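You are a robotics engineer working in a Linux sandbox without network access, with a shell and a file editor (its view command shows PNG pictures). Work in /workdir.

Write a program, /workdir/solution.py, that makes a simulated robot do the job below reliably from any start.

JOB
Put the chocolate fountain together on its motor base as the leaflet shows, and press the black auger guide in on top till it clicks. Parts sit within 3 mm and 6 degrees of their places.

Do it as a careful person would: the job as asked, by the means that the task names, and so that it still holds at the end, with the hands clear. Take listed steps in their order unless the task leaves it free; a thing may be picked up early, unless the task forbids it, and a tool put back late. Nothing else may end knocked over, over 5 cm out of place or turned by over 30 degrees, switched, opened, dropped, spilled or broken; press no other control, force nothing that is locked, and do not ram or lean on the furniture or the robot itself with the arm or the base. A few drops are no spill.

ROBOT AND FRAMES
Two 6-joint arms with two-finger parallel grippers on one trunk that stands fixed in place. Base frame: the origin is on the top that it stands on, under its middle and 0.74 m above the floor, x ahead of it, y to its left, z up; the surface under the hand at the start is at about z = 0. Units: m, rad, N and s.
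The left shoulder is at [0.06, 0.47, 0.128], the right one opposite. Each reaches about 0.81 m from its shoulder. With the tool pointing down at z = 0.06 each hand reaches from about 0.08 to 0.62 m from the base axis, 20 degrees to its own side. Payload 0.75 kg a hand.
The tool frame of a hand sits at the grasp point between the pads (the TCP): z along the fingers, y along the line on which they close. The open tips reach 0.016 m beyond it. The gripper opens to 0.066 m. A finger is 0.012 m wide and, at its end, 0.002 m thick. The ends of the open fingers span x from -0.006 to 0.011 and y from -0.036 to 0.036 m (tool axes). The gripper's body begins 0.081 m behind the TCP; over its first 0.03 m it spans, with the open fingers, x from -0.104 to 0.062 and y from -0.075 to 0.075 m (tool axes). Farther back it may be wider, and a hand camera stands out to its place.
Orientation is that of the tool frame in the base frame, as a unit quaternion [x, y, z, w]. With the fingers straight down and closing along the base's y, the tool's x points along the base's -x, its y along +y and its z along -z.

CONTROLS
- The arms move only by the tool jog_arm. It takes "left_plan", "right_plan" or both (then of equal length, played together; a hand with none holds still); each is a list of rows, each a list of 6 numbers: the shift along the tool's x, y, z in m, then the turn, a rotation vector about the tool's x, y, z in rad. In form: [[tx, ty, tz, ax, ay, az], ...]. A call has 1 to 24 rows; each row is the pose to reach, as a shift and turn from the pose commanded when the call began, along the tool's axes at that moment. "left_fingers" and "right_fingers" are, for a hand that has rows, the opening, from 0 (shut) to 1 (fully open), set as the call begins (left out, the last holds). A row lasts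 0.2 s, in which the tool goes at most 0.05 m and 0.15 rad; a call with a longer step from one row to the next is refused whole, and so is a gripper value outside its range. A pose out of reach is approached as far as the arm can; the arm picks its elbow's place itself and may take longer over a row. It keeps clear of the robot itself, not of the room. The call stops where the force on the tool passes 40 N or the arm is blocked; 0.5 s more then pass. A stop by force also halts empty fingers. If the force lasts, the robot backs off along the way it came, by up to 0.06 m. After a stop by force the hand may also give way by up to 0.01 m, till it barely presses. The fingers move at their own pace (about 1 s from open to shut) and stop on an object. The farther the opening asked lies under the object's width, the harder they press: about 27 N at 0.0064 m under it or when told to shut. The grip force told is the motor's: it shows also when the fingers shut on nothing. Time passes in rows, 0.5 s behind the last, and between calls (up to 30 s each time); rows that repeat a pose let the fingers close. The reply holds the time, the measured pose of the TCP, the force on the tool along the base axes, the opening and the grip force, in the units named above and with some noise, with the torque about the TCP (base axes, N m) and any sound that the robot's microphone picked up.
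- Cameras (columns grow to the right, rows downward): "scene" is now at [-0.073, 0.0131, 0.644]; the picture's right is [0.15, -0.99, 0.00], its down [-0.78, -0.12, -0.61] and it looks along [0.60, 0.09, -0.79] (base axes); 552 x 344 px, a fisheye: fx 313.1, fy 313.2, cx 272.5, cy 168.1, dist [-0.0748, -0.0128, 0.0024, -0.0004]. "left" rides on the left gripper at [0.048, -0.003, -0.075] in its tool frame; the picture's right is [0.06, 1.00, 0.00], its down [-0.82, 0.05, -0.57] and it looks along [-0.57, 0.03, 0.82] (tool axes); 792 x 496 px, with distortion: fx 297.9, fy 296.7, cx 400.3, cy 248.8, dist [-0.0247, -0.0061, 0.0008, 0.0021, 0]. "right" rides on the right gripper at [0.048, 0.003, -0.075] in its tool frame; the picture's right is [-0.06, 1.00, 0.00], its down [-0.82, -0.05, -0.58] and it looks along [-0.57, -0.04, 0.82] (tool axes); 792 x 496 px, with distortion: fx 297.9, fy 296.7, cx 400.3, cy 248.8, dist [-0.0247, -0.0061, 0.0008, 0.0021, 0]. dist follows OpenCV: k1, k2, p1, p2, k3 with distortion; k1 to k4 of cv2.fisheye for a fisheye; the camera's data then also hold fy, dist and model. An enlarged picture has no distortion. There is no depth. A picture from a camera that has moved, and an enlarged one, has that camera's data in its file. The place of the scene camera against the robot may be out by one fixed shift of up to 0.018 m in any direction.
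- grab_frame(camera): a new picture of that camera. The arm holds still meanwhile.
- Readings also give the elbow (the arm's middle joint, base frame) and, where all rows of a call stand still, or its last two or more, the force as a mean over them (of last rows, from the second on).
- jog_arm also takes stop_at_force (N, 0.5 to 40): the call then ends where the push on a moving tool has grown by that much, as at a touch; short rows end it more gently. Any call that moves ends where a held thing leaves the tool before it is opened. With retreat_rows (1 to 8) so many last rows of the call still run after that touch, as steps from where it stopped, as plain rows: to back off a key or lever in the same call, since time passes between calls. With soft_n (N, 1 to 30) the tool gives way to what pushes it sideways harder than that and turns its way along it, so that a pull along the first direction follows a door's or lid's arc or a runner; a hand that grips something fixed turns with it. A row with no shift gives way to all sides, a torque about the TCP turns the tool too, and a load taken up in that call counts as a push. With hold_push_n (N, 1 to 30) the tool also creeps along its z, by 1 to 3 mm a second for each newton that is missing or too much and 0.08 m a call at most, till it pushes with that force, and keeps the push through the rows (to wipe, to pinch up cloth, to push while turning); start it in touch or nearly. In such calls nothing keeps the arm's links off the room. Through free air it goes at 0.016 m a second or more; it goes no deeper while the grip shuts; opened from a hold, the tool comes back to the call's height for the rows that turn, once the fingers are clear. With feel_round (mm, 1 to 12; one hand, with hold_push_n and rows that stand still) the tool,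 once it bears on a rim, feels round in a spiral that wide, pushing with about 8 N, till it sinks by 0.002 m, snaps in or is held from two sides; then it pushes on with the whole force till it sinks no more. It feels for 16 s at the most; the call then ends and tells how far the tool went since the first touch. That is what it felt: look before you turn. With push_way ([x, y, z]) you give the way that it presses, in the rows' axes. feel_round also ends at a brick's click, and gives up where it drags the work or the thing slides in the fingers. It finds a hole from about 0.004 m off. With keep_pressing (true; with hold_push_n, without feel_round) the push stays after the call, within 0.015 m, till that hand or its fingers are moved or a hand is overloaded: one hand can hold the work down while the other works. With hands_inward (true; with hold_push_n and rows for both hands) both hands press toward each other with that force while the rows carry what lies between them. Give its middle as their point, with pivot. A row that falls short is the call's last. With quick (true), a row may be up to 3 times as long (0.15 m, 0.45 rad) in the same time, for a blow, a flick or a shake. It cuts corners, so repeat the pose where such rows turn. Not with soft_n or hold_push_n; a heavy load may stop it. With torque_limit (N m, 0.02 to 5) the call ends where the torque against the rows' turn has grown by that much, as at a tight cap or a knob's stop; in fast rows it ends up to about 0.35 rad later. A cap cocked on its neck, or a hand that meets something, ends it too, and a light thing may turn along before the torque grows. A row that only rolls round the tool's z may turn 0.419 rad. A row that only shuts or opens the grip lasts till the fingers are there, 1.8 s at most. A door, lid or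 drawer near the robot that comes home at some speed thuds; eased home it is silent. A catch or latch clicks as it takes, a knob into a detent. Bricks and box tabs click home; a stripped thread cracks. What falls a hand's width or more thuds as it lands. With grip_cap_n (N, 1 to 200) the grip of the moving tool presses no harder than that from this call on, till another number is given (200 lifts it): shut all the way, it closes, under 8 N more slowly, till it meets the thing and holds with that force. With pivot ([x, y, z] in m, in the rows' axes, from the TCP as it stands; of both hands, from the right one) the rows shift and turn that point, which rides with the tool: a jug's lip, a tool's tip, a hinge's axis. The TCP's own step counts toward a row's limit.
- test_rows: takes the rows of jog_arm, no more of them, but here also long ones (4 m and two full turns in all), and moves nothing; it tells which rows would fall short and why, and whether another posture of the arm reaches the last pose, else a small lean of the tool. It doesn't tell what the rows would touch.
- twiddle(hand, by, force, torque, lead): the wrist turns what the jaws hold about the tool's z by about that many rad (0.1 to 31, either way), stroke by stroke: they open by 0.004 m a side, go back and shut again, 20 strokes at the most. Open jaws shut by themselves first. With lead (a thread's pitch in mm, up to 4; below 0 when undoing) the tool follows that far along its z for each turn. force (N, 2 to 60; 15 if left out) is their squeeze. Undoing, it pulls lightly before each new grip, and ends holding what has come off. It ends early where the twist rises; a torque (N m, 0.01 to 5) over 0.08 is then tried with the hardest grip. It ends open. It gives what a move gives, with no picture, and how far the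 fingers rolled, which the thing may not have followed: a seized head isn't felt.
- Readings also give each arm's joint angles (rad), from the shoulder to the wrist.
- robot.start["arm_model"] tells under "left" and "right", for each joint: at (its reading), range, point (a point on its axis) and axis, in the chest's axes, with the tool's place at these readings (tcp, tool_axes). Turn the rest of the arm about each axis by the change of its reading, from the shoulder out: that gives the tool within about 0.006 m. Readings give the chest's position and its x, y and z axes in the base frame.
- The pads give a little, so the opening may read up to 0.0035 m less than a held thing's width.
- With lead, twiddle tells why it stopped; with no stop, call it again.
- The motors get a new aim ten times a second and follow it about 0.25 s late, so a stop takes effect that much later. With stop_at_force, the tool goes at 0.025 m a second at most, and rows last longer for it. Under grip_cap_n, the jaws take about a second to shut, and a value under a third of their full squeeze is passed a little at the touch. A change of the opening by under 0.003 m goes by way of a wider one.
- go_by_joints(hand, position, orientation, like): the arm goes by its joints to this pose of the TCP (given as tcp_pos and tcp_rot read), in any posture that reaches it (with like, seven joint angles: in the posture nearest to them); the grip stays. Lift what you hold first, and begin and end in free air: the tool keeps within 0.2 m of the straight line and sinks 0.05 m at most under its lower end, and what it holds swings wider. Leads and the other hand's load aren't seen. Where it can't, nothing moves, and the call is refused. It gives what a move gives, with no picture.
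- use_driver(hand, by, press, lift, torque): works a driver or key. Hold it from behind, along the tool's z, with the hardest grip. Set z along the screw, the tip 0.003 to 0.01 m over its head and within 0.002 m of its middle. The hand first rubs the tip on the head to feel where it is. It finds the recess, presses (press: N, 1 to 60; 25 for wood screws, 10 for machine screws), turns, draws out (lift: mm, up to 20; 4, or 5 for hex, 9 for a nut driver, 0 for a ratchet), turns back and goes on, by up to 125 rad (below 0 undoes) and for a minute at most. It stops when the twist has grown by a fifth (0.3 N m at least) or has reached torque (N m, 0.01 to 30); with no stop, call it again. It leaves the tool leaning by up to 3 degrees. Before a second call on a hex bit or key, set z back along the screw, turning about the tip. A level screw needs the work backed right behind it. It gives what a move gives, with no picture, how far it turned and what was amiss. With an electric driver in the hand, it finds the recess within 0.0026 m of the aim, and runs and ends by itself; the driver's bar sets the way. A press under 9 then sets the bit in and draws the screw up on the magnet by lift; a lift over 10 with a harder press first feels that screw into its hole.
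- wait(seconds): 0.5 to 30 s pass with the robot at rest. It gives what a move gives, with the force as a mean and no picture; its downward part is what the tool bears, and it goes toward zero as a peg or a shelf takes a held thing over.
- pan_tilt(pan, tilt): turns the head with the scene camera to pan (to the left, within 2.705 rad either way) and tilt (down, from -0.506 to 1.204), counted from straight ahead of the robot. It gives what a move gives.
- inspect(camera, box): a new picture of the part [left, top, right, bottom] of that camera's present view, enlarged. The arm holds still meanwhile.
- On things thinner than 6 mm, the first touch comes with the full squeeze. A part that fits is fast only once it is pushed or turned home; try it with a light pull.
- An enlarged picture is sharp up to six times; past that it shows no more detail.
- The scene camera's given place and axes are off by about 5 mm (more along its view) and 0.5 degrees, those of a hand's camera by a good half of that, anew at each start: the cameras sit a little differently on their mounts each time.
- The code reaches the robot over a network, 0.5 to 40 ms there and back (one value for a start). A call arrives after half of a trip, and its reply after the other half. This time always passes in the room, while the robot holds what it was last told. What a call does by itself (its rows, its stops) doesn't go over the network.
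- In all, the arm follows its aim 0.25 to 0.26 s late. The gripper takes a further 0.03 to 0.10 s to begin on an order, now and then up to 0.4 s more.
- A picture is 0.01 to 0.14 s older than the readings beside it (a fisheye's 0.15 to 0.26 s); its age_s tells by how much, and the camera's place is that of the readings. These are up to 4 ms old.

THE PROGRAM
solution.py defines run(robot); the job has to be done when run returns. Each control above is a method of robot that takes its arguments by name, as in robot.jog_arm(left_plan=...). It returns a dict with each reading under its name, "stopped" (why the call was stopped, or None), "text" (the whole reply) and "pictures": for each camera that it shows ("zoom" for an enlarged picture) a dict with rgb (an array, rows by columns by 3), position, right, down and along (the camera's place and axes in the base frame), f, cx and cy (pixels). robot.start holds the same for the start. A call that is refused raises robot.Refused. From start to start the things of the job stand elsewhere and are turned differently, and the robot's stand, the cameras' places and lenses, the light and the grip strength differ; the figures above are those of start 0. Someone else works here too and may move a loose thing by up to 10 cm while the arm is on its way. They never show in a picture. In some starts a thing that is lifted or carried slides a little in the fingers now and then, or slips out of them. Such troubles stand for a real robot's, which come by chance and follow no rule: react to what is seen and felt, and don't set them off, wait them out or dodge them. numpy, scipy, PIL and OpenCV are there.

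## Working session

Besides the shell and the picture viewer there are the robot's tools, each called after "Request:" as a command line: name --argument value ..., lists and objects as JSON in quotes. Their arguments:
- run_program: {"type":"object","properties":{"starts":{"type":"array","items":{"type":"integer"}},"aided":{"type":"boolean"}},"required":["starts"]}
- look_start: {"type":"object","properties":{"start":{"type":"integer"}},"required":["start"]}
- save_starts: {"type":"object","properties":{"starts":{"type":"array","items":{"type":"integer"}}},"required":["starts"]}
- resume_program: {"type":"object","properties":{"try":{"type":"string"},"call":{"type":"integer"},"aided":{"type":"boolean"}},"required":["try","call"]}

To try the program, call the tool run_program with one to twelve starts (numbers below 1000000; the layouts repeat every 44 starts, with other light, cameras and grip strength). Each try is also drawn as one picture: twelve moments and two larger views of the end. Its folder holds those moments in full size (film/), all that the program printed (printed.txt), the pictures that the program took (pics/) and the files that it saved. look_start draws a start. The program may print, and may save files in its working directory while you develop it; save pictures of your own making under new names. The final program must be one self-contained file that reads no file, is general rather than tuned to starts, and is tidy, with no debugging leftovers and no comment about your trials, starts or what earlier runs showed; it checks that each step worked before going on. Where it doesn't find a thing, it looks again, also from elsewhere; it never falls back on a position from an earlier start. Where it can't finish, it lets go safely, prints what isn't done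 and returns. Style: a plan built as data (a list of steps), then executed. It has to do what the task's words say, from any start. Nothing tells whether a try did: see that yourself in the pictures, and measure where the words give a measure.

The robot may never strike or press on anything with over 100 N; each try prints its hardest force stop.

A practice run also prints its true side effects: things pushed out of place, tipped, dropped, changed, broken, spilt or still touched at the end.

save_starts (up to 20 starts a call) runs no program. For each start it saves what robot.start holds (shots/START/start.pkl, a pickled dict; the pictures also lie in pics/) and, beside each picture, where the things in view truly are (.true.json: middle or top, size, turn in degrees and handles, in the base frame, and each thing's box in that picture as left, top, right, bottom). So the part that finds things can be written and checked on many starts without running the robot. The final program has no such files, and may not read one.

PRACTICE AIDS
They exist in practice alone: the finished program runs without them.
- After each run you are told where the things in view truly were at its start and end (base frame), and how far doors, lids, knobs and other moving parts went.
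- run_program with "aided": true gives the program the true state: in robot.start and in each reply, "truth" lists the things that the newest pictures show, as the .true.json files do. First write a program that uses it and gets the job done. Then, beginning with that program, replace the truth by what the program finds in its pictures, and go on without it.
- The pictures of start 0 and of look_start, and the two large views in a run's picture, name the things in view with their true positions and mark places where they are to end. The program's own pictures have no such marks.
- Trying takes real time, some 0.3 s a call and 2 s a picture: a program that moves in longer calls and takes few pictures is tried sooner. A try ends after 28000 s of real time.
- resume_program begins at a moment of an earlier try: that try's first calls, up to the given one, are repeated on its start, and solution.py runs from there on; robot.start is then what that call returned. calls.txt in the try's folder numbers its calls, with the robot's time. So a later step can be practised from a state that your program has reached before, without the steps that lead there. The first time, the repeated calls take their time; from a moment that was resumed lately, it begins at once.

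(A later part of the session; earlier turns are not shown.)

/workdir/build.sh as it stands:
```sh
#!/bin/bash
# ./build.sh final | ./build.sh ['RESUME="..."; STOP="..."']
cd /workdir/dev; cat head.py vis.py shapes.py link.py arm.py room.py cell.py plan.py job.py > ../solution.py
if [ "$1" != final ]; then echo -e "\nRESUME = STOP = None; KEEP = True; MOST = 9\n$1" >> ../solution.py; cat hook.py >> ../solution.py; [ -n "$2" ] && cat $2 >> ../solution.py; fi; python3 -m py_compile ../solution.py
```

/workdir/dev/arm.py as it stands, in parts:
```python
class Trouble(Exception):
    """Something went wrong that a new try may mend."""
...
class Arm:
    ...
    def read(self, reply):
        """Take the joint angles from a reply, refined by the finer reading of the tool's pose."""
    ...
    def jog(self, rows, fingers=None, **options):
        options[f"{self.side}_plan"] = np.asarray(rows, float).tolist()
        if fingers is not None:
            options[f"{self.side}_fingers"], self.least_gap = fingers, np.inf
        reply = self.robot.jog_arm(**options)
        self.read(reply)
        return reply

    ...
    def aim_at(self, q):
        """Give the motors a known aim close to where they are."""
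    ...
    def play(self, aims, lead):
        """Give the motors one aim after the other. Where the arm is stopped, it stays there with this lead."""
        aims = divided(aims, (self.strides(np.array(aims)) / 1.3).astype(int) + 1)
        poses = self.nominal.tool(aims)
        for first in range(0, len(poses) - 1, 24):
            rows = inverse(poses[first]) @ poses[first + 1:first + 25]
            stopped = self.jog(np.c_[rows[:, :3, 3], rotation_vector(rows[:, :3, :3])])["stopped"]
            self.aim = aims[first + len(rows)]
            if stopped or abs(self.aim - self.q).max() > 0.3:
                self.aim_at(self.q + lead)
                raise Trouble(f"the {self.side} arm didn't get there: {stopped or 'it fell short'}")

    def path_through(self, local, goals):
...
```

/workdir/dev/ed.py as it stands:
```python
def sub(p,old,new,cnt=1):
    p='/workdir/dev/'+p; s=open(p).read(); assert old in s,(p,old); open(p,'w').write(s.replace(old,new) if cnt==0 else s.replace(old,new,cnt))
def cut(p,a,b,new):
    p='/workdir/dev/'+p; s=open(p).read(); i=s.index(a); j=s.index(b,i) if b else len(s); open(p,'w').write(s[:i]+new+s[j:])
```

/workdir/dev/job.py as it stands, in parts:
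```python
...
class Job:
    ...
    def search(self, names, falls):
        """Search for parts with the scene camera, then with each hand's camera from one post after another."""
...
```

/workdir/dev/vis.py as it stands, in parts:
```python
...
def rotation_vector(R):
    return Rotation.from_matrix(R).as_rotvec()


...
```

Request:
run_program --starts '[206,207,208,209,210,211,212,213,214,215,216,217]' --aided true

```text
start 206: the program ran to its end; ended at 600 s after 509 calls; force stops 0; side effects: none; picture: runs/061_start206/film.png
truly, at the start (base frame, m): fountain motor base middle [0.343, 0.015, 0.046], turned -87.0 degrees; fountain basin middle [0.396, 0.267, 0.021], turned -85.0 degrees; auger middle [0.216, 0.318, 0.083], turned -85.0 degrees; fountain column middle [0.098, -0.09, 0.074], turned 69.0 degrees; large tier middle [0.386, -0.305, 0.017], turned -169.0 degrees; medium tier middle [0.44, -0.115, 0.017], turned -90.0 degrees; small tier middle [0.177, -0.301, 0.017], turned -146.0 degrees; crown middle [0.268, -0.15, 0.011], turned 131.0 degrees; auger guide middle [0.475, 0.101, 0.017], turned -58.0 degrees; auger stand middle [0.216, 0.318, 0.015], turned -85.0 degrees; leaflet middle [0.619, 0.01, 0.133], turned -90.0 degrees; purple tea tin middle [0.345, -0.44, 0.03], turned -65.0 degrees; green tea tin middle [0.435, -0.44, 0.03], turned -92.0 degrees; red tea tin middle [0.345, -0.525, 0.03], turned -74.0 degrees; yellow tea tin middle [0.435, -0.525, 0.03], turned -101.0 degrees; tea scoop middle [0.245, -0.53, 0.009], turned -90.0 degrees
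truly, at the end (base frame, m): fountain motor base middle [0.343, 0.015, 0.046], turned -87.0 degrees; fountain basin middle [0.344, 0.015, 0.083], turned -120.0 degrees; auger middle [0.344, 0.015, 0.145], turned -58.0 degrees; fountain column middle [0.344, 0.015, 0.14], turned 98.0 degrees; large tier middle [0.344, 0.015, 0.124], turned -130.0 degrees; medium tier middle [0.344, 0.015, 0.15], turned -85.0 degrees; small tier middle [0.344, 0.015, 0.176], turned 159.0 degrees; crown middle [0.344, 0.016, 0.211], turned 150.0 degrees; auger guide middle [0.344, 0.015, 0.223], turned -35.0 degrees; purple tea tin middle [0.345, -0.44, 0.03], turned -65.0 degrees; auger stand middle [0.215, 0.318, 0.015], turned -85.0 degrees; green tea tin middle [0.435, -0.44, 0.03], turned -92.0 degrees; red tea tin middle [0.345, -0.525, 0.03], turned -74.0 degrees; yellow tea tin middle [0.435, -0.525, 0.03], turned -101.0 degrees; tea scoop middle [0.245, -0.53, 0.009], turned -90.0 degrees; blue tea tin middle [0.345, -0.61, 0.03], turned -83.0 degrees
Done: all parts sit in their places, and the auger guide has clicked.

start 207: the program ran to its end; ended at 622 s after 532 calls; force stops 0; side effects: none; picture: runs/061_start207/film.png
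truly, at the start (base frame, m): fountain motor base middle [0.287, 0.101, 0.046], turned 158.0 degrees; fountain basin middle [0.305, 0.31, 0.021], turned -90.0 degrees; auger middle [0.098, 0.343, 0.083], turned -117.0 degrees; fountain column middle [0.058, 0.095, 0.074], turned -55.0 degrees; large tier middle [0.294, -0.227, 0.017], turned -92.0 degrees; medium tier middle [0.335, -0.078, 0.017], turned -90.0 degrees; small tier middle [0.005, -0.273, 0.017], turned -152.0 degrees; crown middle [0.132, -0.114, 0.011], turned 33.0 degrees; auger guide middle [0.044, -0.079, 0.017], turned 138.0 degrees; leaflet middle [0.519, 0.06, 0.133], turned -90.0 degrees; green tea tin middle [0.335, -0.39, 0.03], turned -92.0 degrees; purple tea tin middle [0.245, -0.39, 0.03], turned -65.0 degrees; auger stand middle [0.098, 0.343, 0.015], turned -117.0 degrees; yellow tea tin middle [0.335, -0.475, 0.03], turned -101.0 degrees; red tea tin middle [0.245, -0.475, 0.03], turned -74.0 degrees
truly, at the end (base frame, m): fountain motor base middle [0.287, 0.101, 0.046], turned 158.0 degrees; fountain basin middle [0.287, 0.1, 0.083], turned -120.0 degrees; fountain column middle [0.288, 0.1, 0.14], turned -27.0 degrees; large tier middle [0.288, 0.1, 0.124], turned -83.0 degrees; medium tier middle [0.288, 0.1, 0.15], turned -158.0 degrees; small tier middle [0.288, 0.1, 0.176], turned 99.0 degrees; crown middle [0.288, 0.099, 0.211], turned 42.0 degrees; auger guide middle [0.288, 0.1, 0.223], turned -98.0 degrees; green tea tin middle [0.335, -0.39, 0.03], turned -92.0 degrees; purple tea tin middle [0.245, -0.39, 0.03], turned -65.0 degrees; yellow tea tin middle [0.335, -0.475, 0.03], turned -101.0 degrees; red tea tin middle [0.245, -0.475, 0.03], turned -74.0 degrees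; auger stand middle [0.097, 0.343, 0.015], turned -117.0 degrees; black tea tin middle [0.335, -0.56, 0.03], turned -110.0 degrees; blue tea tin middle [0.245, -0.56, 0.03], turned -83.0 degrees; tea scoop middle [0.145, -0.48, 0.009], turned -90.0 degrees
Trouble: the medium tier isn't where it was.
Done: all parts sit in their places, and the auger guide has clicked.

start 208: the program ran to its end; ended at 552 s after 475 calls; force stops 0; side effects: none; picture: runs/061_start208/film.png
truly, at the start (base frame, m): fountain motor base middle [0.299, -0.011, 0.046], turned -83.0 degrees; fountain basin middle [0.388, 0.252, 0.021], turned -178.0 degrees; auger middle [0.152, 0.274, 0.083], turned -91.0 degrees; fountain column middle [0.192, 0.183, 0.074], turned 72.0 degrees; large tier middle [0.412, -0.29, 0.017], turned -91.0 degrees; medium tier middle [0.44, -0.115, 0.017], turned -90.0 degrees; small tier middle [0.26, -0.231, 0.017], turned -94.0 degrees; crown middle [0.144, -0.05, 0.011], turned -172.0 degrees; auger guide middle [0.163, -0.134, 0.017], turned 41.0 degrees; leaflet middle [0.619, 0.01, 0.133], turned -90.0 degrees; purple tea tin middle [0.345, -0.44, 0.03], turned -65.0 degrees; green tea tin middle [0.435, -0.44, 0.03], turned -92.0 degrees; auger stand middle [0.152, 0.274, 0.015], turned -91.0 degrees; red tea tin middle [0.345, -0.525, 0.03], turned -74.0 degrees; yellow tea tin middle [0.435, -0.525, 0.03], turned -101.0 degrees; tea scoop middle [0.245, -0.53, 0.009], turned -90.0 degrees
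truly, at the end (base frame, m): fountain motor base middle [0.299, -0.011, 0.046], turned -83.0 degrees; fountain basin middle [0.299, -0.011, 0.083], turned 151.0 degrees; fountain column middle [0.299, -0.01, 0.14], turned 54.0 degrees; large tier middle [0.299, -0.01, 0.124], turned -62.0 degrees; medium tier middle [0.299, -0.01, 0.15], turned -122.0 degrees; small tier middle [0.299, -0.01, 0.176], turned -96.0 degrees; crown middle [0.299, -0.01, 0.211], turned -102.0 degrees; auger guide middle [0.299, -0.01, 0.223], turned 98.0 degrees; purple tea tin middle [0.345, -0.44, 0.03], turned -65.0 degrees; green tea tin middle [0.435, -0.44, 0.03], turned -92.0 degrees; red tea tin middle [0.345, -0.525, 0.03], turned -74.0 degrees; auger stand middle [0.153, 0.275, 0.015], turned -91.0 degrees; yellow tea tin middle [0.435, -0.525, 0.03], turned -101.0 degrees; tea scoop middle [0.245, -0.53, 0.009], turned -90.0 degrees; blue tea tin middle [0.345, -0.61, 0.03], turned -83.0 degrees; black tea tin middle [0.435, -0.61, 0.03], turned -110.0 degrees
Done: all parts sit in their places, and the auger guide has clicked.

start 209: the program ran to its end; ended at 610 s after 513 calls; force stops 0; side effects: none; picture: runs/061_start209/film.png
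truly, at the start (base frame, m): fountain motor base middle [0.176, 0.098, 0.046], turned 175.0 degrees; fountain basin middle [0.39, 0.39, 0.021], turned -90.0 degrees; auger middle [0.199, 0.383, 0.083], turned -60.0 degrees; fountain column middle [0.124, 0.23, 0.074], turned 167.0 degrees; large tier middle [0.41, -0.128, 0.017], turned -94.0 degrees; medium tier middle [0.435, 0.039, 0.017], turned -95.0 degrees; small tier middle [0.195, -0.172, 0.017], turned 52.0 degrees; crown middle [0.319, 0.143, 0.011], turned -168.0 degrees; auger guide middle [0.293, 0.018, 0.017], turned -156.0 degrees; purple tea tin middle [0.345, -0.29, 0.03], turned -65.0 degrees; green tea tin middle [0.435, -0.29, 0.03], turned -92.0 degrees; auger stand middle [0.199, 0.383, 0.015], turned -60.0 degrees; leaflet middle [0.619, 0.16, 0.133], turned -90.0 degrees; red tea tin middle [0.345, -0.375, 0.03], turned -74.0 degrees; yellow tea tin middle [0.435, -0.375, 0.03], turned -101.0 degrees; tea scoop middle [0.245, -0.38, 0.009], turned -90.0 degrees
truly, at the end (base frame, m): fountain motor base middle [0.176, 0.098, 0.046], turned 175.0 degrees; fountain basin middle [0.177, 0.098, 0.083], turned -133.0 degrees; auger middle [0.177, 0.098, 0.145], turned -85.0 degrees; fountain column middle [0.177, 0.099, 0.14], turned -63.0 degrees; large tier middle [0.178, 0.099, 0.124], turned -79.0 degrees; medium tier middle [0.177, 0.099, 0.15], turned -126.0 degrees; small tier middle [0.177, 0.099, 0.176], turned 22.0 degrees; crown middle [0.177, 0.099, 0.211], turned 176.0 degrees; auger guide middle [0.177, 0.099, 0.223], turned -170.0 degrees; red tea tin middle [0.345, -0.375, 0.03], turned -74.0 degrees; purple tea tin middle [0.345, -0.29, 0.03], turned -65.0 degrees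; auger stand middle [0.2, 0.384, 0.015], turned -60.0 degrees; tea scoop middle [0.245, -0.38, 0.009], turned -90.0 degrees; blue tea tin middle [0.345, -0.46, 0.03], turned -83.0 degrees; yellow tea tin middle [0.435, -0.375, 0.03], turned -101.0 degrees; green tea tin middle [0.435, -0.29, 0.03], turned -92.0 degrees
Done: all parts sit in their places, and the auger guide has clicked.

start 210: the program ran to its end; ended at 577 s after 501 calls; force stops 0; side effects: none; picture: runs/061_start210/film.png
truly, at the start (base frame, m): fountain motor base middle [0.294, 0.102, 0.046], turned -87.0 degrees; fountain basin middle [0.392, 0.319, 0.021], turned -94.0 degrees; auger middle [0.104, 0.297, 0.083], turned -56.0 degrees; fountain column middle [0.244, -0.051, 0.074], turned -5.0 degrees; large tier middle [0.338, -0.241, 0.017], turned -76.0 degrees; medium tier middle [0.437, -0.063, 0.017], turned -102.0 degrees; small tier middle [0.087, -0.148, 0.017], turned -170.0 degrees; crown middle [0.141, 0.134, 0.011], turned 137.0 degrees; auger guide middle [0.176, -0.052, 0.017], turned 119.0 degrees; purple tea tin middle [0.345, -0.39, 0.03], turned -65.0 degrees; leaflet middle [0.619, 0.06, 0.133], turned -90.0 degrees; green tea tin middle [0.435, -0.39, 0.03], turned -92.0 degrees; auger stand middle [0.104, 0.297, 0.015], turned -56.0 degrees; red tea tin middle [0.345, -0.475, 0.03], turned -74.0 degrees; yellow tea tin middle [0.435, -0.475, 0.03], turned -101.0 degrees; tea scoop middle [0.245, -0.48, 0.009], turned -90.0 degrees
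truly, at the end (base frame, m): fountain motor base middle [0.294, 0.102, 0.046], turned -87.0 degrees; fountain basin middle [0.294, 0.103, 0.083], turned -123.0 degrees; fountain column middle [0.295, 0.103, 0.14], turned 7.0 degrees; large tier middle [0.295, 0.102, 0.124], turned 29.0 degrees; medium tier middle [0.295, 0.104, 0.15], turned -85.0 degrees; small tier middle [0.295, 0.103, 0.176], turned -141.0 degrees; crown middle [0.295, 0.103, 0.211], turned 105.0 degrees; auger guide middle [0.295, 0.103, 0.223], turned 147.0 degrees; purple tea tin middle [0.345, -0.39, 0.03], turned -65.0 degrees; green tea tin middle [0.435, -0.39, 0.03], turned -92.0 degrees; red tea tin middle [0.345, -0.475, 0.03], turned -74.0 degrees; yellow tea tin middle [0.435, -0.475, 0.03], turned -101.0 degrees; tea scoop middle [0.245, -0.48, 0.009], turned -90.0 degrees; auger stand middle [0.104, 0.297, 0.015], turned -56.0 degrees; blue tea tin middle [0.345, -0.56, 0.03], turned -83.0 degrees; black tea tin middle [0.435, -0.56, 0.03], turned -110.0 degrees
Done: all parts sit in their places, and the auger guide has clicked.

start 211: the program ran to its end; ended at 647 s after 559 calls; force stops 0; side effects: none; picture: runs/061_start211/film.png
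truly, at the start (base frame, m): fountain motor base middle [0.227, 0.196, 0.046], turned -21.0 degrees; fountain basin middle [0.431, 0.477, 0.021], turned -168.0 degrees; auger middle [0.156, 0.348, 0.083], turned -91.0 degrees; fountain column middle [0.12, 0.045, 0.074], turned 34.0 degrees; large tier middle [0.472, -0.2, 0.017], turned -102.0 degrees; medium tier middle [0.428, 0.025, 0.017], turned -87.0 degrees; small tier middle [0.143, -0.264, 0.017], turned -67.0 degrees; crown middle [0.165, -0.149, 0.011], turned 154.0 degrees; auger guide middle [0.361, 0.225, 0.017], turned 107.0 degrees; auger stand middle [0.156, 0.348, 0.015], turned -91.0 degrees; leaflet middle [0.619, 0.11, 0.133], turned -90.0 degrees; purple tea tin middle [0.345, -0.34, 0.03], turned -65.0 degrees; green tea tin middle [0.435, -0.34, 0.03], turned -92.0 degrees
truly, at the end (base frame, m): fountain motor base middle [0.227, 0.196, 0.046], turned -20.0 degrees; fountain basin middle [0.228, 0.196, 0.083], turned 134.0 degrees; auger middle [0.227, 0.196, 0.145], turned -136.0 degrees; fountain column middle [0.227, 0.195, 0.14], turned 23.0 degrees; large tier middle [0.227, 0.195, 0.124], turned -156.0 degrees; medium tier middle [0.228, 0.195, 0.15], turned -145.0 degrees; small tier middle [0.228, 0.196, 0.176], turned -83.0 degrees; crown middle [0.228, 0.195, 0.211], turned 110.0 degrees; auger guide middle [0.227, 0.195, 0.223], turned 110.0 degrees; purple tea tin middle [0.345, -0.34, 0.03], turned -65.0 degrees; auger stand middle [0.157, 0.349, 0.015], turned -91.0 degrees; red tea tin middle [0.345, -0.425, 0.03], turned -74.0 degrees; green tea tin middle [0.435, -0.34, 0.03], turned -92.0 degrees; tea scoop middle [0.245, -0.43, 0.009], turned -90.0 degrees;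 yellow tea tin middle [0.435, -0.425, 0.03], turned -101.0 degrees; blue tea tin middle [0.345, -0.51, 0.03], turned -83.0 degrees
Trouble: the left arm didn't get there: stopped in row 8 (left hand): the held thing left the tool; the commanded pose is now the measured one.
Done: all parts sit in their places, and the auger guide has clicked.

start 212: the program ran to its end; ended at 674 s after 577 calls; force stops 0; side effects: none; picture: runs/061_start212/film.png
truly, at the start (base frame, m): fountain motor base middle [0.403, 0.074, 0.046], turned -38.0 degrees; fountain basin middle [0.389, 0.305, 0.021], turned 5.0 degrees; auger middle [0.225, 0.239, 0.083], turned -95.0 degrees; fountain column middle [0.118, 0.194, 0.074], turned 105.0 degrees; large tier middle [0.377, -0.302, 0.017], turned 81.0 degrees; medium tier middle [0.421, -0.115, 0.017], turned -103.0 degrees; small tier middle [0.139, -0.277, 0.017], turned 73.0 degrees; crown middle [0.137, -0.015, 0.011], turned 7.0 degrees; auger guide middle [0.242, 0.153, 0.017], turned -65.0 degrees; auger stand middle [0.225, 0.239, 0.015], turned -95.0 degrees; leaflet middle [0.619, 0.01, 0.133], turned -90.0 degrees; purple tea tin middle [0.345, -0.44, 0.03], turned -65.0 degrees; green tea tin middle [0.435, -0.44, 0.03], turned -92.0 degrees
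truly, at the end (base frame, m): fountain motor base middle [0.403, 0.074, 0.046], turned -38.0 degrees; fountain basin middle [0.403, 0.074, 0.083], turned -39.0 degrees; auger middle [0.403, 0.074, 0.145], turned -22.0 degrees; fountain column middle [0.404, 0.074, 0.14], turned -133.0 degrees; large tier middle [0.404, 0.074, 0.124], turned -170.0 degrees; medium tier middle [0.404, 0.074, 0.15], turned -37.0 degrees; small tier middle [0.404, 0.074, 0.176], turned -40.0 degrees; crown middle [0.404, 0.074, 0.211], turned 44.0 degrees; auger guide middle [0.404, 0.074, 0.223], turned -60.0 degrees; purple tea tin middle [0.345, -0.44, 0.03], turned -65.0 degrees; green tea tin middle [0.435, -0.44, 0.03], turned -92.0 degrees; auger stand middle [0.223, 0.241, 0.015], turned -95.0 degrees; red tea tin middle [0.345, -0.525, 0.03], turned -74.0 degrees; yellow tea tin middle [0.435, -0.525, 0.03], turned -101.0 degrees; tea scoop middle [0.245, -0.53, 0.009], turned -90.0 degrees; blue tea tin middle [0.345, -0.61, 0.03], turned -83.0 degrees
Trouble: the fingers don't get round the auger.
Done: all parts sit in their places, and the auger guide has clicked.

start 213: the program ran to its end; ended at 740 s after 637 calls; force stops 0; side effects: none; picture: runs/061_start213/film.png
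truly, at the start (base frame, m): fountain motor base middle [0.383, 0.048, 0.046], turned 169.0 degrees; fountain basin middle [0.394, 0.257, 0.021], turned -92.0 degrees; auger middle [0.148, 0.275, 0.083], turned -110.0 degrees; fountain column middle [0.187, 0.171, 0.074], turned 33.0 degrees; large tier middle [0.466, -0.31, 0.017], turned -98.0 degrees; medium tier middle [0.42, -0.141, 0.017], turned -102.0 degrees; small tier middle [0.158, -0.039, 0.017], turned 24.0 degrees; crown middle [0.18, -0.21, 0.011], turned -143.0 degrees; auger guide middle [0.234, -0.313, 0.017], turned 155.0 degrees; leaflet middle [0.619, 0.01, 0.133], turned -90.0 degrees; purple tea tin middle [0.345, -0.44, 0.03], turned -65.0 degrees; auger stand middle [0.148, 0.275, 0.015], turned -110.0 degrees; green tea tin middle [0.435, -0.44, 0.03], turned -92.0 degrees; red tea tin middle [0.345, -0.525, 0.03], turned -74.0 degrees; tea scoop middle [0.245, -0.53, 0.009], turned -90.0 degrees; yellow tea tin middle [0.435, -0.525, 0.03], turned -101.0 degrees
truly, at the end (base frame, m): fountain motor base middle [0.384, 0.048, 0.046], turned 169.0 degrees; fountain basin middle [0.384, 0.048, 0.083], turned -106.0 degrees; fountain column middle [0.385, 0.048, 0.14], turned 118.0 degrees; large tier middle [0.385, 0.048, 0.124], turned -34.0 degrees; medium tier middle [0.385, 0.048, 0.15], turned -64.0 degrees; small tier middle [0.386, 0.048, 0.176], turned 48.0 degrees; crown middle [0.385, 0.048, 0.211], turned -117.0 degrees; auger guide middle [0.385, 0.048, 0.223], turned 127.0 degrees; purple tea tin middle [0.345, -0.44, 0.03], turned -65.0 degrees; green tea tin middle [0.435, -0.44, 0.03], turned -92.0 degrees; red tea tin middle [0.345, -0.525, 0.03], turned -74.0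 degrees; yellow tea tin middle [0.435, -0.525, 0.03], turned -101.0 degrees; auger stand middle [0.148, 0.275, 0.015], turned -110.0 degrees; tea scoop middle [0.245, -0.53, 0.009], turned -90.0 degrees; blue tea tin middle [0.345, -0.61, 0.03], turned -83.0 degrees; black tea tin middle [0.435, -0.61, 0.03], turned -110.0 degrees
Trouble: the left arm didn't get there: stopped in row 8 (left hand): the held thing left the tool; the commanded pose is now the measured one.
Trouble: the large tier isn't where it was.
Trouble: the left arm didn't get there: stopped in row 8 (left hand): the held thing left the tool; the commanded pose is now the measured one.
Done: all parts sit in their places, and the auger guide has clicked.

start 214: the program ran to its end; ended at 572 s after 483 calls; force stops 0; side effects: none; picture: runs/061_start214/film.png
truly, at the start (base frame, m): fountain motor base middle [0.308, 0.023, 0.046], turned -99.0 degrees; fountain basin middle [0.392, 0.259, 0.021], turned -94.0 degrees; auger middle [0.149, 0.282, 0.083], turned -122.0 degrees; fountain column middle [0.076, 0.125, 0.074], turned 64.0 degrees; large tier middle [0.46, -0.29, 0.017], turned -100.0 degrees; medium tier middle [0.411, -0.126, 0.017], turned -81.0 degrees; small tier middle [0.103, -0.268, 0.017], turned 172.0 degrees; crown middle [0.211, -0.185, 0.011], turned 51.0 degrees; auger guide middle [0.106, -0.021, 0.017], turned 134.0 degrees; leaflet middle [0.617, 0.027, 0.133], turned -90.0 degrees; purple tea tin middle [0.345, -0.44, 0.03], turned -65.0 degrees; auger stand middle [0.149, 0.282, 0.015], turned -122.0 degrees; green tea tin middle [0.435, -0.44, 0.03], turned -92.0 degrees; red tea tin middle [0.345, -0.525, 0.03], turned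 -74.0 degrees; tea scoop middle [0.245, -0.53, 0.009], turned -90.0 degrees
truly, at the end (base frame, m): fountain motor base middle [0.308, 0.023, 0.046], turned -99.0 degrees; fountain basin middle [0.308, 0.024, 0.083], turned -122.0 degrees; fountain column middle [0.309, 0.024, 0.14], turned 35.0 degrees; large tier middle [0.31, 0.024, 0.124], turned -55.0 degrees; medium tier middle [0.309, 0.024, 0.15], turned -68.0 degrees; small tier middle [0.309, 0.024, 0.176], turned -160.0 degrees; crown middle [0.309, 0.024, 0.211], turned 51.0 degrees; auger guide middle [0.309, 0.024, 0.223], turned 147.0 degrees; purple tea tin middle [0.345, -0.44, 0.03], turned -65.0 degrees; green tea tin middle [0.435, -0.44, 0.03], turned -92.0 degrees; red tea tin middle [0.345, -0.525, 0.03], turned -74.0 degrees; auger stand middle [0.149, 0.282, 0.015], turned -122.0 degrees; yellow tea tin middle [0.435, -0.525, 0.03], turned -101.0 degrees; tea scoop middle [0.245, -0.53, 0.009], turned -90.0 degrees; blue tea tin middle [0.345, -0.61, 0.03], turned -83.0 degrees; black tea tin middle [0.435, -0.61, 0.03], turned -110.0 degrees
Done: all parts sit in their places, and the auger guide has clicked.

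start 215: the program ran to its end; ended at 651 s after 553 calls; force stops 0; side effects: none; picture: runs/061_start215/film.png
truly, at the start (base frame, m): fountain motor base middle [0.321, 0.027, 0.046], turned -90.0 degrees; fountain basin middle [0.389, 0.304, 0.021], turned -86.0 degrees; auger middle [0.219, 0.174, 0.083], turned -101.0 degrees; fountain column middle [0.162, -0.059, 0.074], turned 136.0 degrees; large tier middle [0.47, -0.309, 0.017], turned -96.0 degrees; medium tier middle [0.404, -0.131, 0.017], turned -95.0 degrees; small tier middle [0.14, -0.252, 0.017], turned 178.0 degrees; crown middle [0.247, -0.258, 0.011], turned -151.0 degrees; auger guide middle [0.263, -0.143, 0.017], turned 166.0 degrees; auger stand middle [0.219, 0.174, 0.015], turned -101.0 degrees; purple tea tin middle [0.345, -0.44, 0.03], turned -65.0 degrees; leaflet middle [0.619, 0.01, 0.133], turned -90.0 degrees; green tea tin middle [0.435, -0.44, 0.03], turned -92.0 degrees; red tea tin middle [0.345, -0.525, 0.03], turned -74.0 degrees; yellow tea tin middle [0.435, -0.525, 0.03], turned -101.0 degrees; tea scoop middle [0.245, -0.53, 0.009], turned -90.0 degrees
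truly, at the end (base frame, m): fountain motor base middle [0.321, 0.027, 0.046], turned -90.0 degrees; fountain basin middle [0.322, 0.027, 0.083], turned -117.0 degrees; auger middle [0.321, 0.027, 0.145], turned -117.0 degrees; fountain column middle [0.322, 0.027, 0.14], turned 152.0 degrees; large tier middle [0.322, 0.027, 0.124], turned -64.0 degrees; medium tier middle [0.322, 0.027, 0.15], turned -77.0 degrees; small tier middle [0.322, 0.027, 0.176], turned -147.0 degrees; crown middle [0.322, 0.027, 0.211], turned -17.0 degrees; auger guide middle [0.322, 0.027, 0.223], turned 176.0 degrees; purple tea tin middle [0.345, -0.44, 0.03], turned -65.0 degrees; green tea tin middle [0.435, -0.44, 0.03], turned -92.0 degrees; red tea tin middle [0.345, -0.525, 0.03], turned -74.0 degrees; yellow tea tin middle [0.435, -0.525, 0.03], turned -101.0 degrees; auger stand middle [0.22, 0.171, 0.015], turned -100.0 degrees; tea scoop middle [0.245, -0.53, 0.009], turned -90.0 degrees; blue tea tin middle [0.345, -0.61, 0.03], turned -83.0 degrees
Trouble: the crown isn't where it was.
Done: all parts sit in their places, and the auger guide has clicked.

start 216: the program ran to its end; ended at 575 s after 497 calls; force stops 0; side effects: none; picture: runs/061_start216/film.png
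truly, at the start (base frame, m): fountain motor base middle [0.352, 0.14, 0.046], turned -66.0 degrees; fountain basin middle [0.381, 0.364, 0.021], turned -92.0 degrees; auger middle [0.152, 0.379, 0.083], turned -112.0 degrees; fountain column middle [0.172, 0.16, 0.074], turned -43.0 degrees; large tier middle [0.379, -0.193, 0.017], turned -95.0 degrees; medium tier middle [0.442, -0.032, 0.017], turned -94.0 degrees; small tier middle [0.157, -0.161, 0.017], turned -81.0 degrees; crown middle [0.088, 0.063, 0.011], turned 166.0 degrees; auger guide middle [0.317, -0.024, 0.017], turned -62.0 degrees; black tea tin middle [0.435, -0.51, 0.03], turned -110.0 degrees; yellow tea tin middle [0.435, -0.425, 0.03], turned -101.0 degrees; blue tea tin middle [0.345, -0.51, 0.03], turned -83.0 degrees; red tea tin middle [0.345, -0.425, 0.03], turned -74.0 degrees; green tea tin middle [0.435, -0.34, 0.03], turned -92.0 degrees; purple tea tin middle [0.345, -0.34, 0.03], turned -65.0 degrees; tea scoop middle [0.245, -0.43, 0.009], turned -90.0 degrees
truly, at the end (base frame, m): fountain motor base middle [0.352, 0.14, 0.046], turned -66.0 degrees; fountain basin middle [0.352, 0.14, 0.083], turned -123.0 degrees; auger middle [0.352, 0.14, 0.145], turned -105.0 degrees; fountain column middle [0.353, 0.14, 0.14], turned 29.0 degrees; large tier middle [0.353, 0.139, 0.124], turned -94.0 degrees; medium tier middle [0.353, 0.139, 0.15], turned -82.0 degrees; small tier middle [0.353, 0.139, 0.176], turned -53.0 degrees; crown middle [0.353, 0.139, 0.211], turned -135.0 degrees; auger guide middle [0.353, 0.14, 0.223], turned -32.0 degrees; purple tea tin middle [0.345, -0.34, 0.03], turned -65.0 degrees; red tea tin middle [0.345, -0.425, 0.03], turned -74.0 degrees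; green tea tin middle [0.435, -0.34, 0.03], turned -92.0 degrees; yellow tea tin middle [0.435, -0.425, 0.03], turned -101.0 degrees; tea scoop middle [0.245, -0.43, 0.009], turned -90.0 degrees; auger stand middle [0.152, 0.379, 0.015], turned -112.0 degrees; blue tea tin middle [0.345, -0.51, 0.03], turned -83.0 degrees
Done: all parts sit in their places, and the auger guide has clicked.

start 217: the program ran to its end; ended at 651 s after 560 calls; force stops 0; side effects: none; picture: runs/061_start217/film.png
truly, at the start (base frame, m): fountain motor base middle [0.341, 0.047, 0.046], turned -80.0 degrees; fountain basin middle [0.395, 0.261, 0.021], turned -93.0 degrees; auger middle [0.129, 0.163, 0.083], turned -77.0 degrees; fountain column middle [0.181, 0.057, 0.074], turned -73.0 degrees; large tier middle [0.421, -0.309, 0.017], turned -93.0 degrees; medium tier middle [0.44, -0.115, 0.017], turned -90.0 degrees; small tier middle [0.274, -0.285, 0.017], turned -13.0 degrees; crown middle [0.091, -0.144, 0.011], turned 6.0 degrees; auger guide middle [0.25, -0.128, 0.017], turned 97.0 degrees; auger stand middle [0.129, 0.163, 0.015], turned -77.0 degrees; leaflet middle [0.613, -0.008, 0.133], turned -90.0 degrees; purple tea tin middle [0.345, -0.44, 0.03], turned -65.0 degrees; green tea tin middle [0.435, -0.44, 0.03], turned -92.0 degrees; red tea tin middle [0.345, -0.525, 0.03], turned -74.0 degrees; tea scoop middle [0.245, -0.53, 0.009], turned -90.0 degrees; yellow tea tin middle [0.435, -0.525, 0.03], turned -101.0 degrees
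truly, at the end (base frame, m): fountain motor base middle [0.341, 0.047, 0.046], turned -80.0 degrees; fountain basin middle [0.341, 0.047, 0.083], turned -125.0 degrees; auger middle [0.341, 0.047, 0.145], turned -99.0 degrees; fountain column middle [0.341, 0.048, 0.14], turned -54.0 degrees; large tier middle [0.342, 0.048, 0.124], turned -41.0 degrees; medium tier middle [0.341, 0.048, 0.15], turned -46.0 degrees; small tier middle [0.342, 0.048, 0.176], turned 100.0 degrees; crown middle [0.341, 0.048, 0.211], turned 47.0 degrees; auger guide middle [0.341, 0.048, 0.223], turned 58.0 degrees; purple tea tin middle [0.345, -0.44, 0.03], turned -65.0 degrees; green tea tin middle [0.435, -0.44, 0.03], turned -92.0 degrees; red tea tin middle [0.345, -0.525, 0.03], turned -74.0 degrees; yellow tea tin middle [0.435, -0.525, 0.03], turned -101.0 degrees; tea scoop middle [0.245, -0.53, 0.009], turned -90.0 degrees; blue tea tin middle [0.345, -0.61, 0.03], turned -83.0 degrees; auger stand middle [0.131, 0.16, 0.015], turned -77.0 degrees
Trouble: the right arm didn't get there: stopped in row 9 (right hand): the held thing left the tool; the commanded pose is now the measured one.
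Trouble: the right arm didn't get there: stopped in row 9 (right hand): the held thing left the tool; the commanded pose is now the measured one.
Done: all parts sit in their places, and the auger guide has clicked.
```

```bash
cd /workdir; ./sum.py 061 | grep -v -e 'heard: snap' -e ' END ' | cut -c1-260
```

```text
061_start206 basin L p2f1 0.36 0.6/-1.2/7 | auger L p1 0.64 0.6/0.4/0 | colum L p3 0.58 0.5/0.9/2 | large R p2 0.67 0.3/-0.1/3 | mediu R p1 0.73 0.2/0.1/1 | small R p1 0.71 0.3/0.1/0 | crown R p1 0.66 0.6/-0.0/3 | guide L p1 0.61 0.1/0.2/3
      c509 TROUBLE Done: all parts sit in their places, and the auger guide has clicked.
061_start207 basin L p1 0.53 0.5/-1.0/8 | auger L p1 0.54 0.7/0.5/1 | colum L p3 0.56 0.7/0.6/1 | large L p2 0.54 0.2/0.2/4 | mediu R p0 0.10  | again L p1 0.55 0.3/0.1/5 | small R p1 0.65 0.6/0.1/3 | crown L p1 0.62 0.8/-0.2/5 | guide L p1 0.50 0.5/0.2/4
      c271 MOVED auger [0.289, 0.098, 0.145] [0.287, 0.101, 0.145] tilt 0
      c288 MOVED medium tier [0.335, -0.078, 0.017] [0.259, -0.062, 0.017] tilt 0
      c290 TROUBLE Trouble: the medium tier isn't where it was.
      c532 TROUBLE Done: all parts sit in their places, and the auger guide has clicked.
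061_start208 basin L p1 0.60 0.6/-1.2/10 | auger L p1 0.54 0.4/0.4/1 | colum R p3 0.56 0.3/1.1/1 | large R p1 0.63 0.4/-0.1/2 | mediu R p2 0.71 0.7/0.1/7 | small R p1 0.67 0.2/0.2/4 | crown R p1 0.61 0.4/-0.1/4 | guide R p1 0.50 0.4/0.2/8
      c475 TROUBLE Done: all parts sit in their places, and the auger guide has clicked.
061_start209 basin L p1 0.55 0.4/-1.0/4 | auger L p1 0.43 0.4/0.6/2 | colum L p3 0.57 0.5/0.6/3 | large R p2 0.49 0.7/-0.5/6 | mediu L p1 0.63 0.8/0.0/6 | small L p1 0.66 0.2/0.1/1 | crown L p1 0.59 0.3/-0.1/7 | guide R p1 0.39 0.1/0.2/4
      c364 MOVED small tier [0.195, -0.172, 0.017] [0.2, -0.172, 0.017] tilt 1
      c513 TROUBLE Done: all parts sit in their places, and the auger guide has clicked.
061_start210 basin L p1 0.56 0.2/-1.0/9 | auger L p1 0.60 0.3/0.5/2 | colum L p3 0.59 0.6/0.6/4 | large R p1 0.65 0.4/-0.4/5 | mediu R p2 0.70 0.7/0.1/7 | small L p1 0.70 0.2/0.1/3 | crown L p1 0.65 0.3/-0.2/4 | guide L p1 0.45 0.2/0.2/11
      c501 TROUBLE Done: all parts sit in their places, and the auger guide has clicked.
061_start211 basin L p1 0.57 0.5/-1.0/10 | auger L p1 0.54 0.3/0.1/1 | colum L p3 0.58 1.0/0.6/4 | large RL p1 0.62 0.8/0.2/8 | mediu L p1 0.68 0.4/0.1/1 | small L p0 0.83  | again L p1 0.73 0.4/0.2/4 | crown L p1 0.68 0.6/-0.2/5 | guide L p1 0.52 0.4/0.3/10
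      c389 STOPPED jog_arm stopped in row 8 (left hand): the held thing left the tool
      c390 TROUBLE Trouble: the left arm didn't get there: stopped in row 8 (left hand): the held thing left the tool; the commanded pose is now the measured one.
      c559 TROUBLE Done: all parts sit in their places, and the auger guide has clicked.
061_start212 basin L p1 0.54 0.6/-1.1/6 | auger R p0 0.77  | again L p1 0.61 0.7/0.4/0 | colum L p3 0.57 0.4/0.9/3 | large R p2 0.61 0.7/-0.4/2 | mediu R p2f1 0.72 0.2/0.1/6 | small R p1 0.67 0.3/0.1/5 | crown L p1 0.68 0.5/-0.1/4 | guide L p1 0.56 0.2/0.2/8
      c106 TROUBLE Trouble: the fingers don't get round the auger.
      c577 TROUBLE Done: all parts sit in their places, and the auger guide has clicked.
061_start213 basin L p0 0.68  | again L p1 0.58 0.2/-1.2/8 | auger L p1 0.65 0.6/0.3/1 | colum L p3 0.58 0.7/0.9/1 | large R p0 0.17  | again R p1 0.63 0.4/-0.2/2 | mediu R p2 0.72 0.5/0.0/4 | small L p0 0.78  | again L p1 0.66 0.5/0.1/3 | crown L p1 0.67 0.4/
      c44 STOPPED jog_arm stopped in row 8 (left hand): the held thing left the tool
      c45 TROUBLE Trouble: the left arm didn't get there: stopped in row 8 (left hand): the held thing left the tool; the commanded pose is now the measured one.
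      c229 MOVED auger [0.384, 0.045, 0.145] [0.383, 0.049, 0.145] tilt 0
      c259 MOVED large tier [0.466, -0.31, 0.017] [0.555, -0.342, 0.017] tilt 0
      c261 TROUBLE Trouble: the large tier isn't where it was.
      c429 STOPPED jog_arm stopped in row 8 (left hand): the held thing left the tool
      c430 TROUBLE Trouble: the left arm didn't get there: stopped in row 8 (left hand): the held thing left the tool; the commanded pose is now the measured one.
      c637 TROUBLE Done: all parts sit in their places, and the auger guide has clicked.
061_start214 basin L p1 0.63 0.7/-1.2/5 | auger L p1 0.59 0.7/0.5/1 | colum R p3 0.59 0.5/0.9/2 | large R p1 0.67 0.7/-0.2/2 | mediu R p2 0.74 0.3/0.1/7 | small L p1 0.67 0.3/0.1/3 | crown L p1 0.64 0.1/-0.1/6 | guide L p1 0.51 0.2/0.1/7
      c483 TROUBLE Done: all parts sit in their places, and the auger guide has clicked.
061_start215 basin L p1 0.58 0.2/-1.4/10 | auger R p1 0.62 0.5/0.5/1 | colum L p3 0.57 0.9/0.8/1 | large R p3f1 0.61 0.3/-0.2/2 | mediu R p2f1 0.64 0.9/0.2/5 | small L p1 0.71 0.0/0.1/3 | crown R p0 0.12  | again R p1 0.63 0.3/-0.1/3 | guide R p1 0.55 0.2/0.2/
      c425 MOVED crown [0.247, -0.258, 0.011] [0.246, -0.337, 0.011] tilt 0
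      c430 TROUBLE Trouble: the crown isn't where it was.
      c553 TROUBLE Done: all parts sit in their places, and the auger guide has clicked.
061_start216 basin L p1 0.53 0.2/-1.0/6 | auger L p1 0.59 0.2/0.4/0 | colum L p3 0.51 0.6/0.7/1 | large L p1 0.69 0.2/0.2/4 | mediu RL p1 0.67 0.7/0.1/4 | small L p1 0.67 0.3/0.2/4 | crown L p1 0.65 0.5/-0.1/3 | guide L p1 0.45 0.3/0.2/12
      c497 TROUBLE Done: all parts sit in their places, and the auger guide has clicked.
061_start217 basin L p1 0.54 0.6/-1.2/10 | auger R p1 0.58 0.3/0.5/1 | colum L p3 0.57 0.7/0.5/3 | large R p0 0.66  | again R p2 0.61 0.6/-0.3/4 | mediu R p0 0.70  | again R p1 0.68 0.3/0.1/6 | small R p1 0.67 0.3/0.2/5 | crown L p1 0.64 0.6/-0.1/4 | guide L p
      c241 STOPPED jog_arm stopped in row 9 (right hand): the held thing left the tool
      c242 TROUBLE Trouble: the right arm didn't get there: stopped in row 9 (right hand): the held thing left the tool; the commanded pose is now the measured one.
      c334 STOPPED jog_arm stopped in row 9 (right hand): the held thing left the tool
      c335 TROUBLE Trouble: the right arm didn't get there: stopped in row 9 (right hand): the held thing left the tool; the commanded pose is now the measured one.
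      c560 TROUBLE Done: all parts sit in their places, and the auger guide has clicked.
```

```bash
cd /workdir; sed -n '/===== auger state/,/===== again/p' runs/061_start212/dbg.txt | cut -c1-170; grep -h 'TEXT' runs/061_*/dbg.txt | cut -d' ' -f2- | sed 's/[0-9.]\+/#/g' | sort | uniq -c
```

```text
c80 ===== auger state_80 real 230s cpu 15s {'left': '[12 4 7 -8 -9 -0]', 'right': '[7 0 -2 -41 -15 -18]'}
c81 #44 follow_tower Stack score 0.59 n841 moved [-0.7 -0.4 0.1 -0.3 4.0]
c83 #45 train_on_tower Stack score 0.64 n705 moved [1.9 4.5 -3.1 5.4 -1.0]
c84 #46 train_on_tower Stack score 0.62 n813 moved [-0.3 1.0 0.6 2.4 1.8]
c84 move auger 0.26 right [1.34 0.77 0.71 0.00 0.68 -0.00] [0.96 0.39 1.15 0.23 0.64 -0.27] [0 0 60] lean 56
c85   right travel miss [1.7 0.9 -0.0 4.0 -1.3] F [-2.2 -13.5 -2.8] gap [66.0]
c86   aim_at gauge moved [0.3 2.0 -2.0] F [-2.2 -13.5 -2.8] [-3.2 -14.0 -2.6] dt 0.7
c88   gauge 3 [2.1 9.5 1.0 3.2 1.0 1.0] q [1.33 0.79 0.69 0.04 0.70 0.02] lead [0.7 -26.1 -5.1 -0.8 -6.7 1.6]
c90 #47 look_before_grip auger score 0.80 n155 moved [4.3 2.9 6.9 8.7 0.3]
c91   fingers right 0.036 gap [36.0]
c92   right bring miss [-0.1 0.2 1.8 -2.9 -0.6] F [3.5 16.0 1.1] gap [36.0]
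c94 #48 look_before_grip auger score 0.85 n212 moved [-0.3 0.1 -0.2 0.4 1.0]
c95   right approach miss [-0.7 1.3 -3.0 -4.6 3.0] F [0.6 4.6 2.8] gap [36.0]
c97 #49 look_before_grip auger score 0.78 n306 moved [-0.2 0.2 0.0 -0.9 -0.1]
c98   right land miss [-0.4 0.3 -1.9 1.4 0.2] F [-0.9 -5.0 0.8] gap [36.0]
c100 #50 look_before_grip auger score 0.79 n303 moved [0.2 -0.1 -0.0 0.3 0.1]
c101   right land miss [-0.5 -1.7 -2.9 -6.4 2.6] F [2.1 1.3 2.4] gap [36.0]
c103 #51 look_before_grip auger score 0.79 n286 moved [-0.3 0.2 -0.0 0.3 -0.2]
c104   right land miss [0.5 0.6 8.6 7.6 -1.3] F [3.0 8.6 0.7] gap [36.0]
c106 #52 look_before_grip auger score 0.77 n313 moved [0.2 -0.2 0.0 -0.9 -0.3]
c106 TROUBLE Trouble: the fingers don't get round the auger.
c106 ===== again state_106 real 291s cpu 20s {'left': '[12 2 10 -18 -8 6]', 'right': '[10 10 -2 -39 -16 -23]'}
     12 TEXT heard: snap
```

```bash
cd /workdir/dev; python3 - <<'E'
exec(open('ed.py').read())
sub('arm.py','''            stopped = self.jog(np.c_[rows[:, :3, 3], rotation_vector(rows[:, :3, :3])])["stopped"]
            self.aim = aims[first + len(rows)]
            if stopped or abs(self.aim - self.q).max() > 0.3:
                self.aim_at(self.q + lead)
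                raise Trouble(f"the {self.side} arm didn't get there: {stopped or 'it fell short'}")
''','''            reply = self.jog(np.c_[rows[:, :3, 3], rotation_vector(rows[:, :3, :3])])
            self.aim = aims[first + len(rows)]
            short = re.search(rf"out of reach[^(\\n]* {len(rows)} \\(", reply["text"])
            if reply["stopped"] or short or abs(self.aim - self.q).max() > 0.3:
                self.aim_at(self.q + lead)
                raise Trouble(f"the {self.side} arm didn't get there: {reply['stopped'] or 'it fell short'}")
''')
E
cd ..; ./build.sh 'MOST=5; STOP="crown"; RESUME={34:"054_start34/state_402"}; MAST=MAST*0-(0.1,0,0,0); LINK_RADII[0]=0.035'
```

```text
(no output)
```

Request:
resume_program --try "054_start34" --call 402 --aided true

```text
start 34: the program ran to its end; ended at 596 s after 91 calls; force stops 0; side effects: none; picture: runs/062_start34/film.png
truly, at the start (base frame, m): fountain motor base middle [0.294, 0.102, 0.046], turned -87.0 degrees; fountain basin middle [0.392, 0.319, 0.021], turned -93.0 degrees; auger middle [0.104, 0.297, 0.083], turned -56.0 degrees; fountain column middle [0.244, -0.051, 0.074], turned -5.0 degrees; large tier middle [0.338, -0.241, 0.017], turned -76.0 degrees; medium tier middle [0.437, -0.063, 0.017], turned -102.0 degrees; small tier middle [0.087, -0.148, 0.017], turned -170.0 degrees; crown middle [0.14, 0.134, 0.011], turned 137.0 degrees; auger guide middle [0.176, -0.052, 0.017], turned 119.0 degrees; purple tea tin middle [0.345, -0.39, 0.03], turned -65.0 degrees; leaflet middle [0.619, 0.06, 0.133], turned -90.0 degrees; green tea tin middle [0.435, -0.39, 0.03], turned -92.0 degrees; auger stand middle [0.104, 0.297, 0.015], turned -56.0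 degrees; red tea tin middle [0.345, -0.475, 0.03], turned -74.0 degrees; yellow tea tin middle [0.435, -0.475, 0.03], turned -101.0 degrees; tea scoop middle [0.245, -0.48, 0.009], turned -90.0 degrees
truly, at the end (base frame, m): fountain motor base middle [0.294, 0.102, 0.046], turned -87.0 degrees; fountain basin middle [0.295, 0.103, 0.083], turned -122.0 degrees; auger middle [0.294, 0.102, 0.145], turned -33.0 degrees; fountain column middle [0.295, 0.103, 0.14], turned 6.0 degrees; large tier middle [0.295, 0.103, 0.124], turned 31.0 degrees; medium tier middle [0.295, 0.103, 0.15], turned -44.0 degrees; small tier middle [0.295, 0.103, 0.176], turned -5.0 degrees; crown middle [0.14, 0.134, 0.011], turned 137.0 degrees; auger guide middle [0.176, -0.052, 0.017], turned 119.0 degrees; purple tea tin middle [0.345, -0.39, 0.03], turned -65.0 degrees; green tea tin middle [0.435, -0.39, 0.03], turned -92.0 degrees; red tea tin middle [0.345, -0.475, 0.03], turned -74.0 degrees; yellow tea tin middle [0.435, -0.475, 0.03], turned -101.0 degrees; tea scoop middle [0.245, -0.48, 0.009], turned -90.0 degrees; auger stand middle [0.104, 0.297, 0.015], turned -56.0 degrees; blue tea tin middle [0.345, -0.56, 0.03], turned -83.0 degrees
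Trouble: the fingers don't get round the small tier.
```

```bash
cd /workdir; d=$(ls -d runs/* | tail -1); echo $d; cut -c1-200 $d/dbg.txt | grep -e ' move ' -e TEXT -e TROUBLE -e STOPPED -e 'travel miss' -e ===== | head -40
```

```text
runs/062_start34
c402 ===== small tier state_402 real 1s cpu 0s {'left': '[-1 6 -2 38 -17 11]', 'right': '[9 5 -19 -31 44 14]'}
c406 move small tier 0.29 left [-1.66 0.72 0.93 0.00 1.21 -0.00] [-0.95 0.09 1.30 -0.05 1.48 0.19] [0 0 60] lean 16
c407   left travel miss [4.4 -1.2 17.8 -27.8 1.9] F [0.5 3.9 0.8] gap [66.0]
c413 TEXT the left forearm leant on something, up to 5 N
c416 TEXT left hand out of reach, approached as far as the arm can: row 1 (row 1: the arm would meet the robot's body; short by 0.013 m and 0.017 rad)
c419 TEXT left hand out of reach, approached as far as the arm can: row 5 (row 5: the arm would meet the robot's body; short by 0.007 m and 0.017 rad)
c419 TEXT the left forearm leant on something, up to 5 N
c422 TEXT left hand out of reach, approached as far as the arm can: row 3 (row 3: the arm would meet the robot's body; short by 0.01 m and 0.017 rad)
c422 TEXT the left forearm leant on something, up to 5 N
c425 TEXT left hand out of reach, approached as far as the arm can: row 2 (row 2: the arm would meet the robot's body; short by 0.008 m and 0.017 rad)
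c427 TROUBLE Trouble: the fingers don't get round the small tier.
c427 ===== again state_427 real 35s cpu 4s {'left': '[-0 14 -1 49 -12 18]', 'right': '[10 3 -11 -32 48 8]'}
c430   left travel miss [-16.2 -4.1 7.3 21.0 -50.5] F [6.2 -0.4 2.5] gap [66.0]
c439 move small tier 1.27 left [-1.56 0.72 0.97 -0.35 1.20 0.98] [-0.94 -0.01 1.45 -0.08 1.28 0.21] [0 0 60] lean 24
c440   left travel miss [5.0 -1.0 -54.1 56.6 2.7] F [0.2 7.5 -0.5] gap [66.0]
c442 TEXT left hand out of reach, approached as far as the arm can: row 3 (row 3: the arm would meet the robot's body; short by 0.003 m and 0.0 rad)
c456   left travel miss [2.9 1.6 -8.6 16.8 11.4] F [4.5 -6.2 2.7] gap [46.0]
c490   left travel miss [-0.9 2.6 -5.2 0.4 12.1] F [4.2 -2.0 3.4] gap [66.0]
c493 ===== crown state_493 real 180s cpu 13s {'left': '[0 12 -2 45 -9 19]', 'right': '[10 2 -9 -32 47 7]'}
```

```bash
cd /workdir/dev; python3 - <<'E'
exec(open('ed.py').read())
sub('arm.py','''            short = re.search(rf"out of reach[^(\\n]* {len(rows)} \\(", reply["text"])
            if reply["stopped"] or short or abs(self.aim - self.q).max() > 0.3:''','''            if reply["stopped"] or "out of reach" in reply["text"] or abs(self.aim - self.q).max() > 0.3:''')
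E
cd ..; ./build.sh 'MOST=5; STOP="crown"; RESUME={34:"054_start34/state_402"}; MAST=MAST*0-(0.1,0,0,0); LINK_RADII[0]=0.035'
```

```text
(no output)
```

Request:
resume_program --try "054_start34" --call 402 --aided true

```text
start 34: the program ran to its end; ended at 585 s after 79 calls; force stops 0; side effects: none; picture: runs/063_start34/film.png
truly, at the start (base frame, m): fountain motor base middle [0.294, 0.102, 0.046], turned -87.0 degrees; fountain basin middle [0.392, 0.319, 0.021], turned -93.0 degrees; auger middle [0.104, 0.297, 0.083], turned -56.0 degrees; fountain column middle [0.244, -0.051, 0.074], turned -5.0 degrees; large tier middle [0.338, -0.241, 0.017], turned -76.0 degrees; medium tier middle [0.437, -0.063, 0.017], turned -102.0 degrees; small tier middle [0.087, -0.148, 0.017], turned -170.0 degrees; crown middle [0.14, 0.134, 0.011], turned 137.0 degrees; auger guide middle [0.176, -0.052, 0.017], turned 119.0 degrees; purple tea tin middle [0.345, -0.39, 0.03], turned -65.0 degrees; leaflet middle [0.619, 0.06, 0.133], turned -90.0 degrees; green tea tin middle [0.435, -0.39, 0.03], turned -92.0 degrees; auger stand middle [0.104, 0.297, 0.015], turned -56.0 degrees; red tea tin middle [0.345, -0.475, 0.03], turned -74.0 degrees; yellow tea tin middle [0.435, -0.475, 0.03], turned -101.0 degrees; tea scoop middle [0.245, -0.48, 0.009], turned -90.0 degrees
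truly, at the end (base frame, m): fountain motor base middle [0.294, 0.102, 0.046], turned -87.0 degrees; fountain basin middle [0.294, 0.103, 0.083], turned -122.0 degrees; auger middle [0.294, 0.102, 0.145], turned -33.0 degrees; fountain column middle [0.295, 0.103, 0.14], turned 6.0 degrees; large tier middle [0.295, 0.103, 0.124], turned 31.0 degrees; medium tier middle [0.295, 0.103, 0.15], turned -44.0 degrees; small tier middle [0.295, 0.103, 0.176], turned -8.0 degrees; crown middle [0.14, 0.134, 0.011], turned 137.0 degrees; auger guide middle [0.176, -0.052, 0.017], turned 119.0 degrees; purple tea tin middle [0.345, -0.39, 0.03], turned -65.0 degrees; green tea tin middle [0.435, -0.39, 0.03], turned -92.0 degrees; red tea tin middle [0.345, -0.475, 0.03], turned -74.0 degrees; yellow tea tin middle [0.435, -0.475, 0.03], turned -101.0 degrees; tea scoop middle [0.245, -0.48, 0.009], turned -90.0 degrees; auger stand middle [0.104, 0.297, 0.015], turned -56.0 degrees; blue tea tin middle [0.345, -0.56, 0.03], turned -83.0 degrees
Trouble: the left arm didn't get there: it fell short.
```

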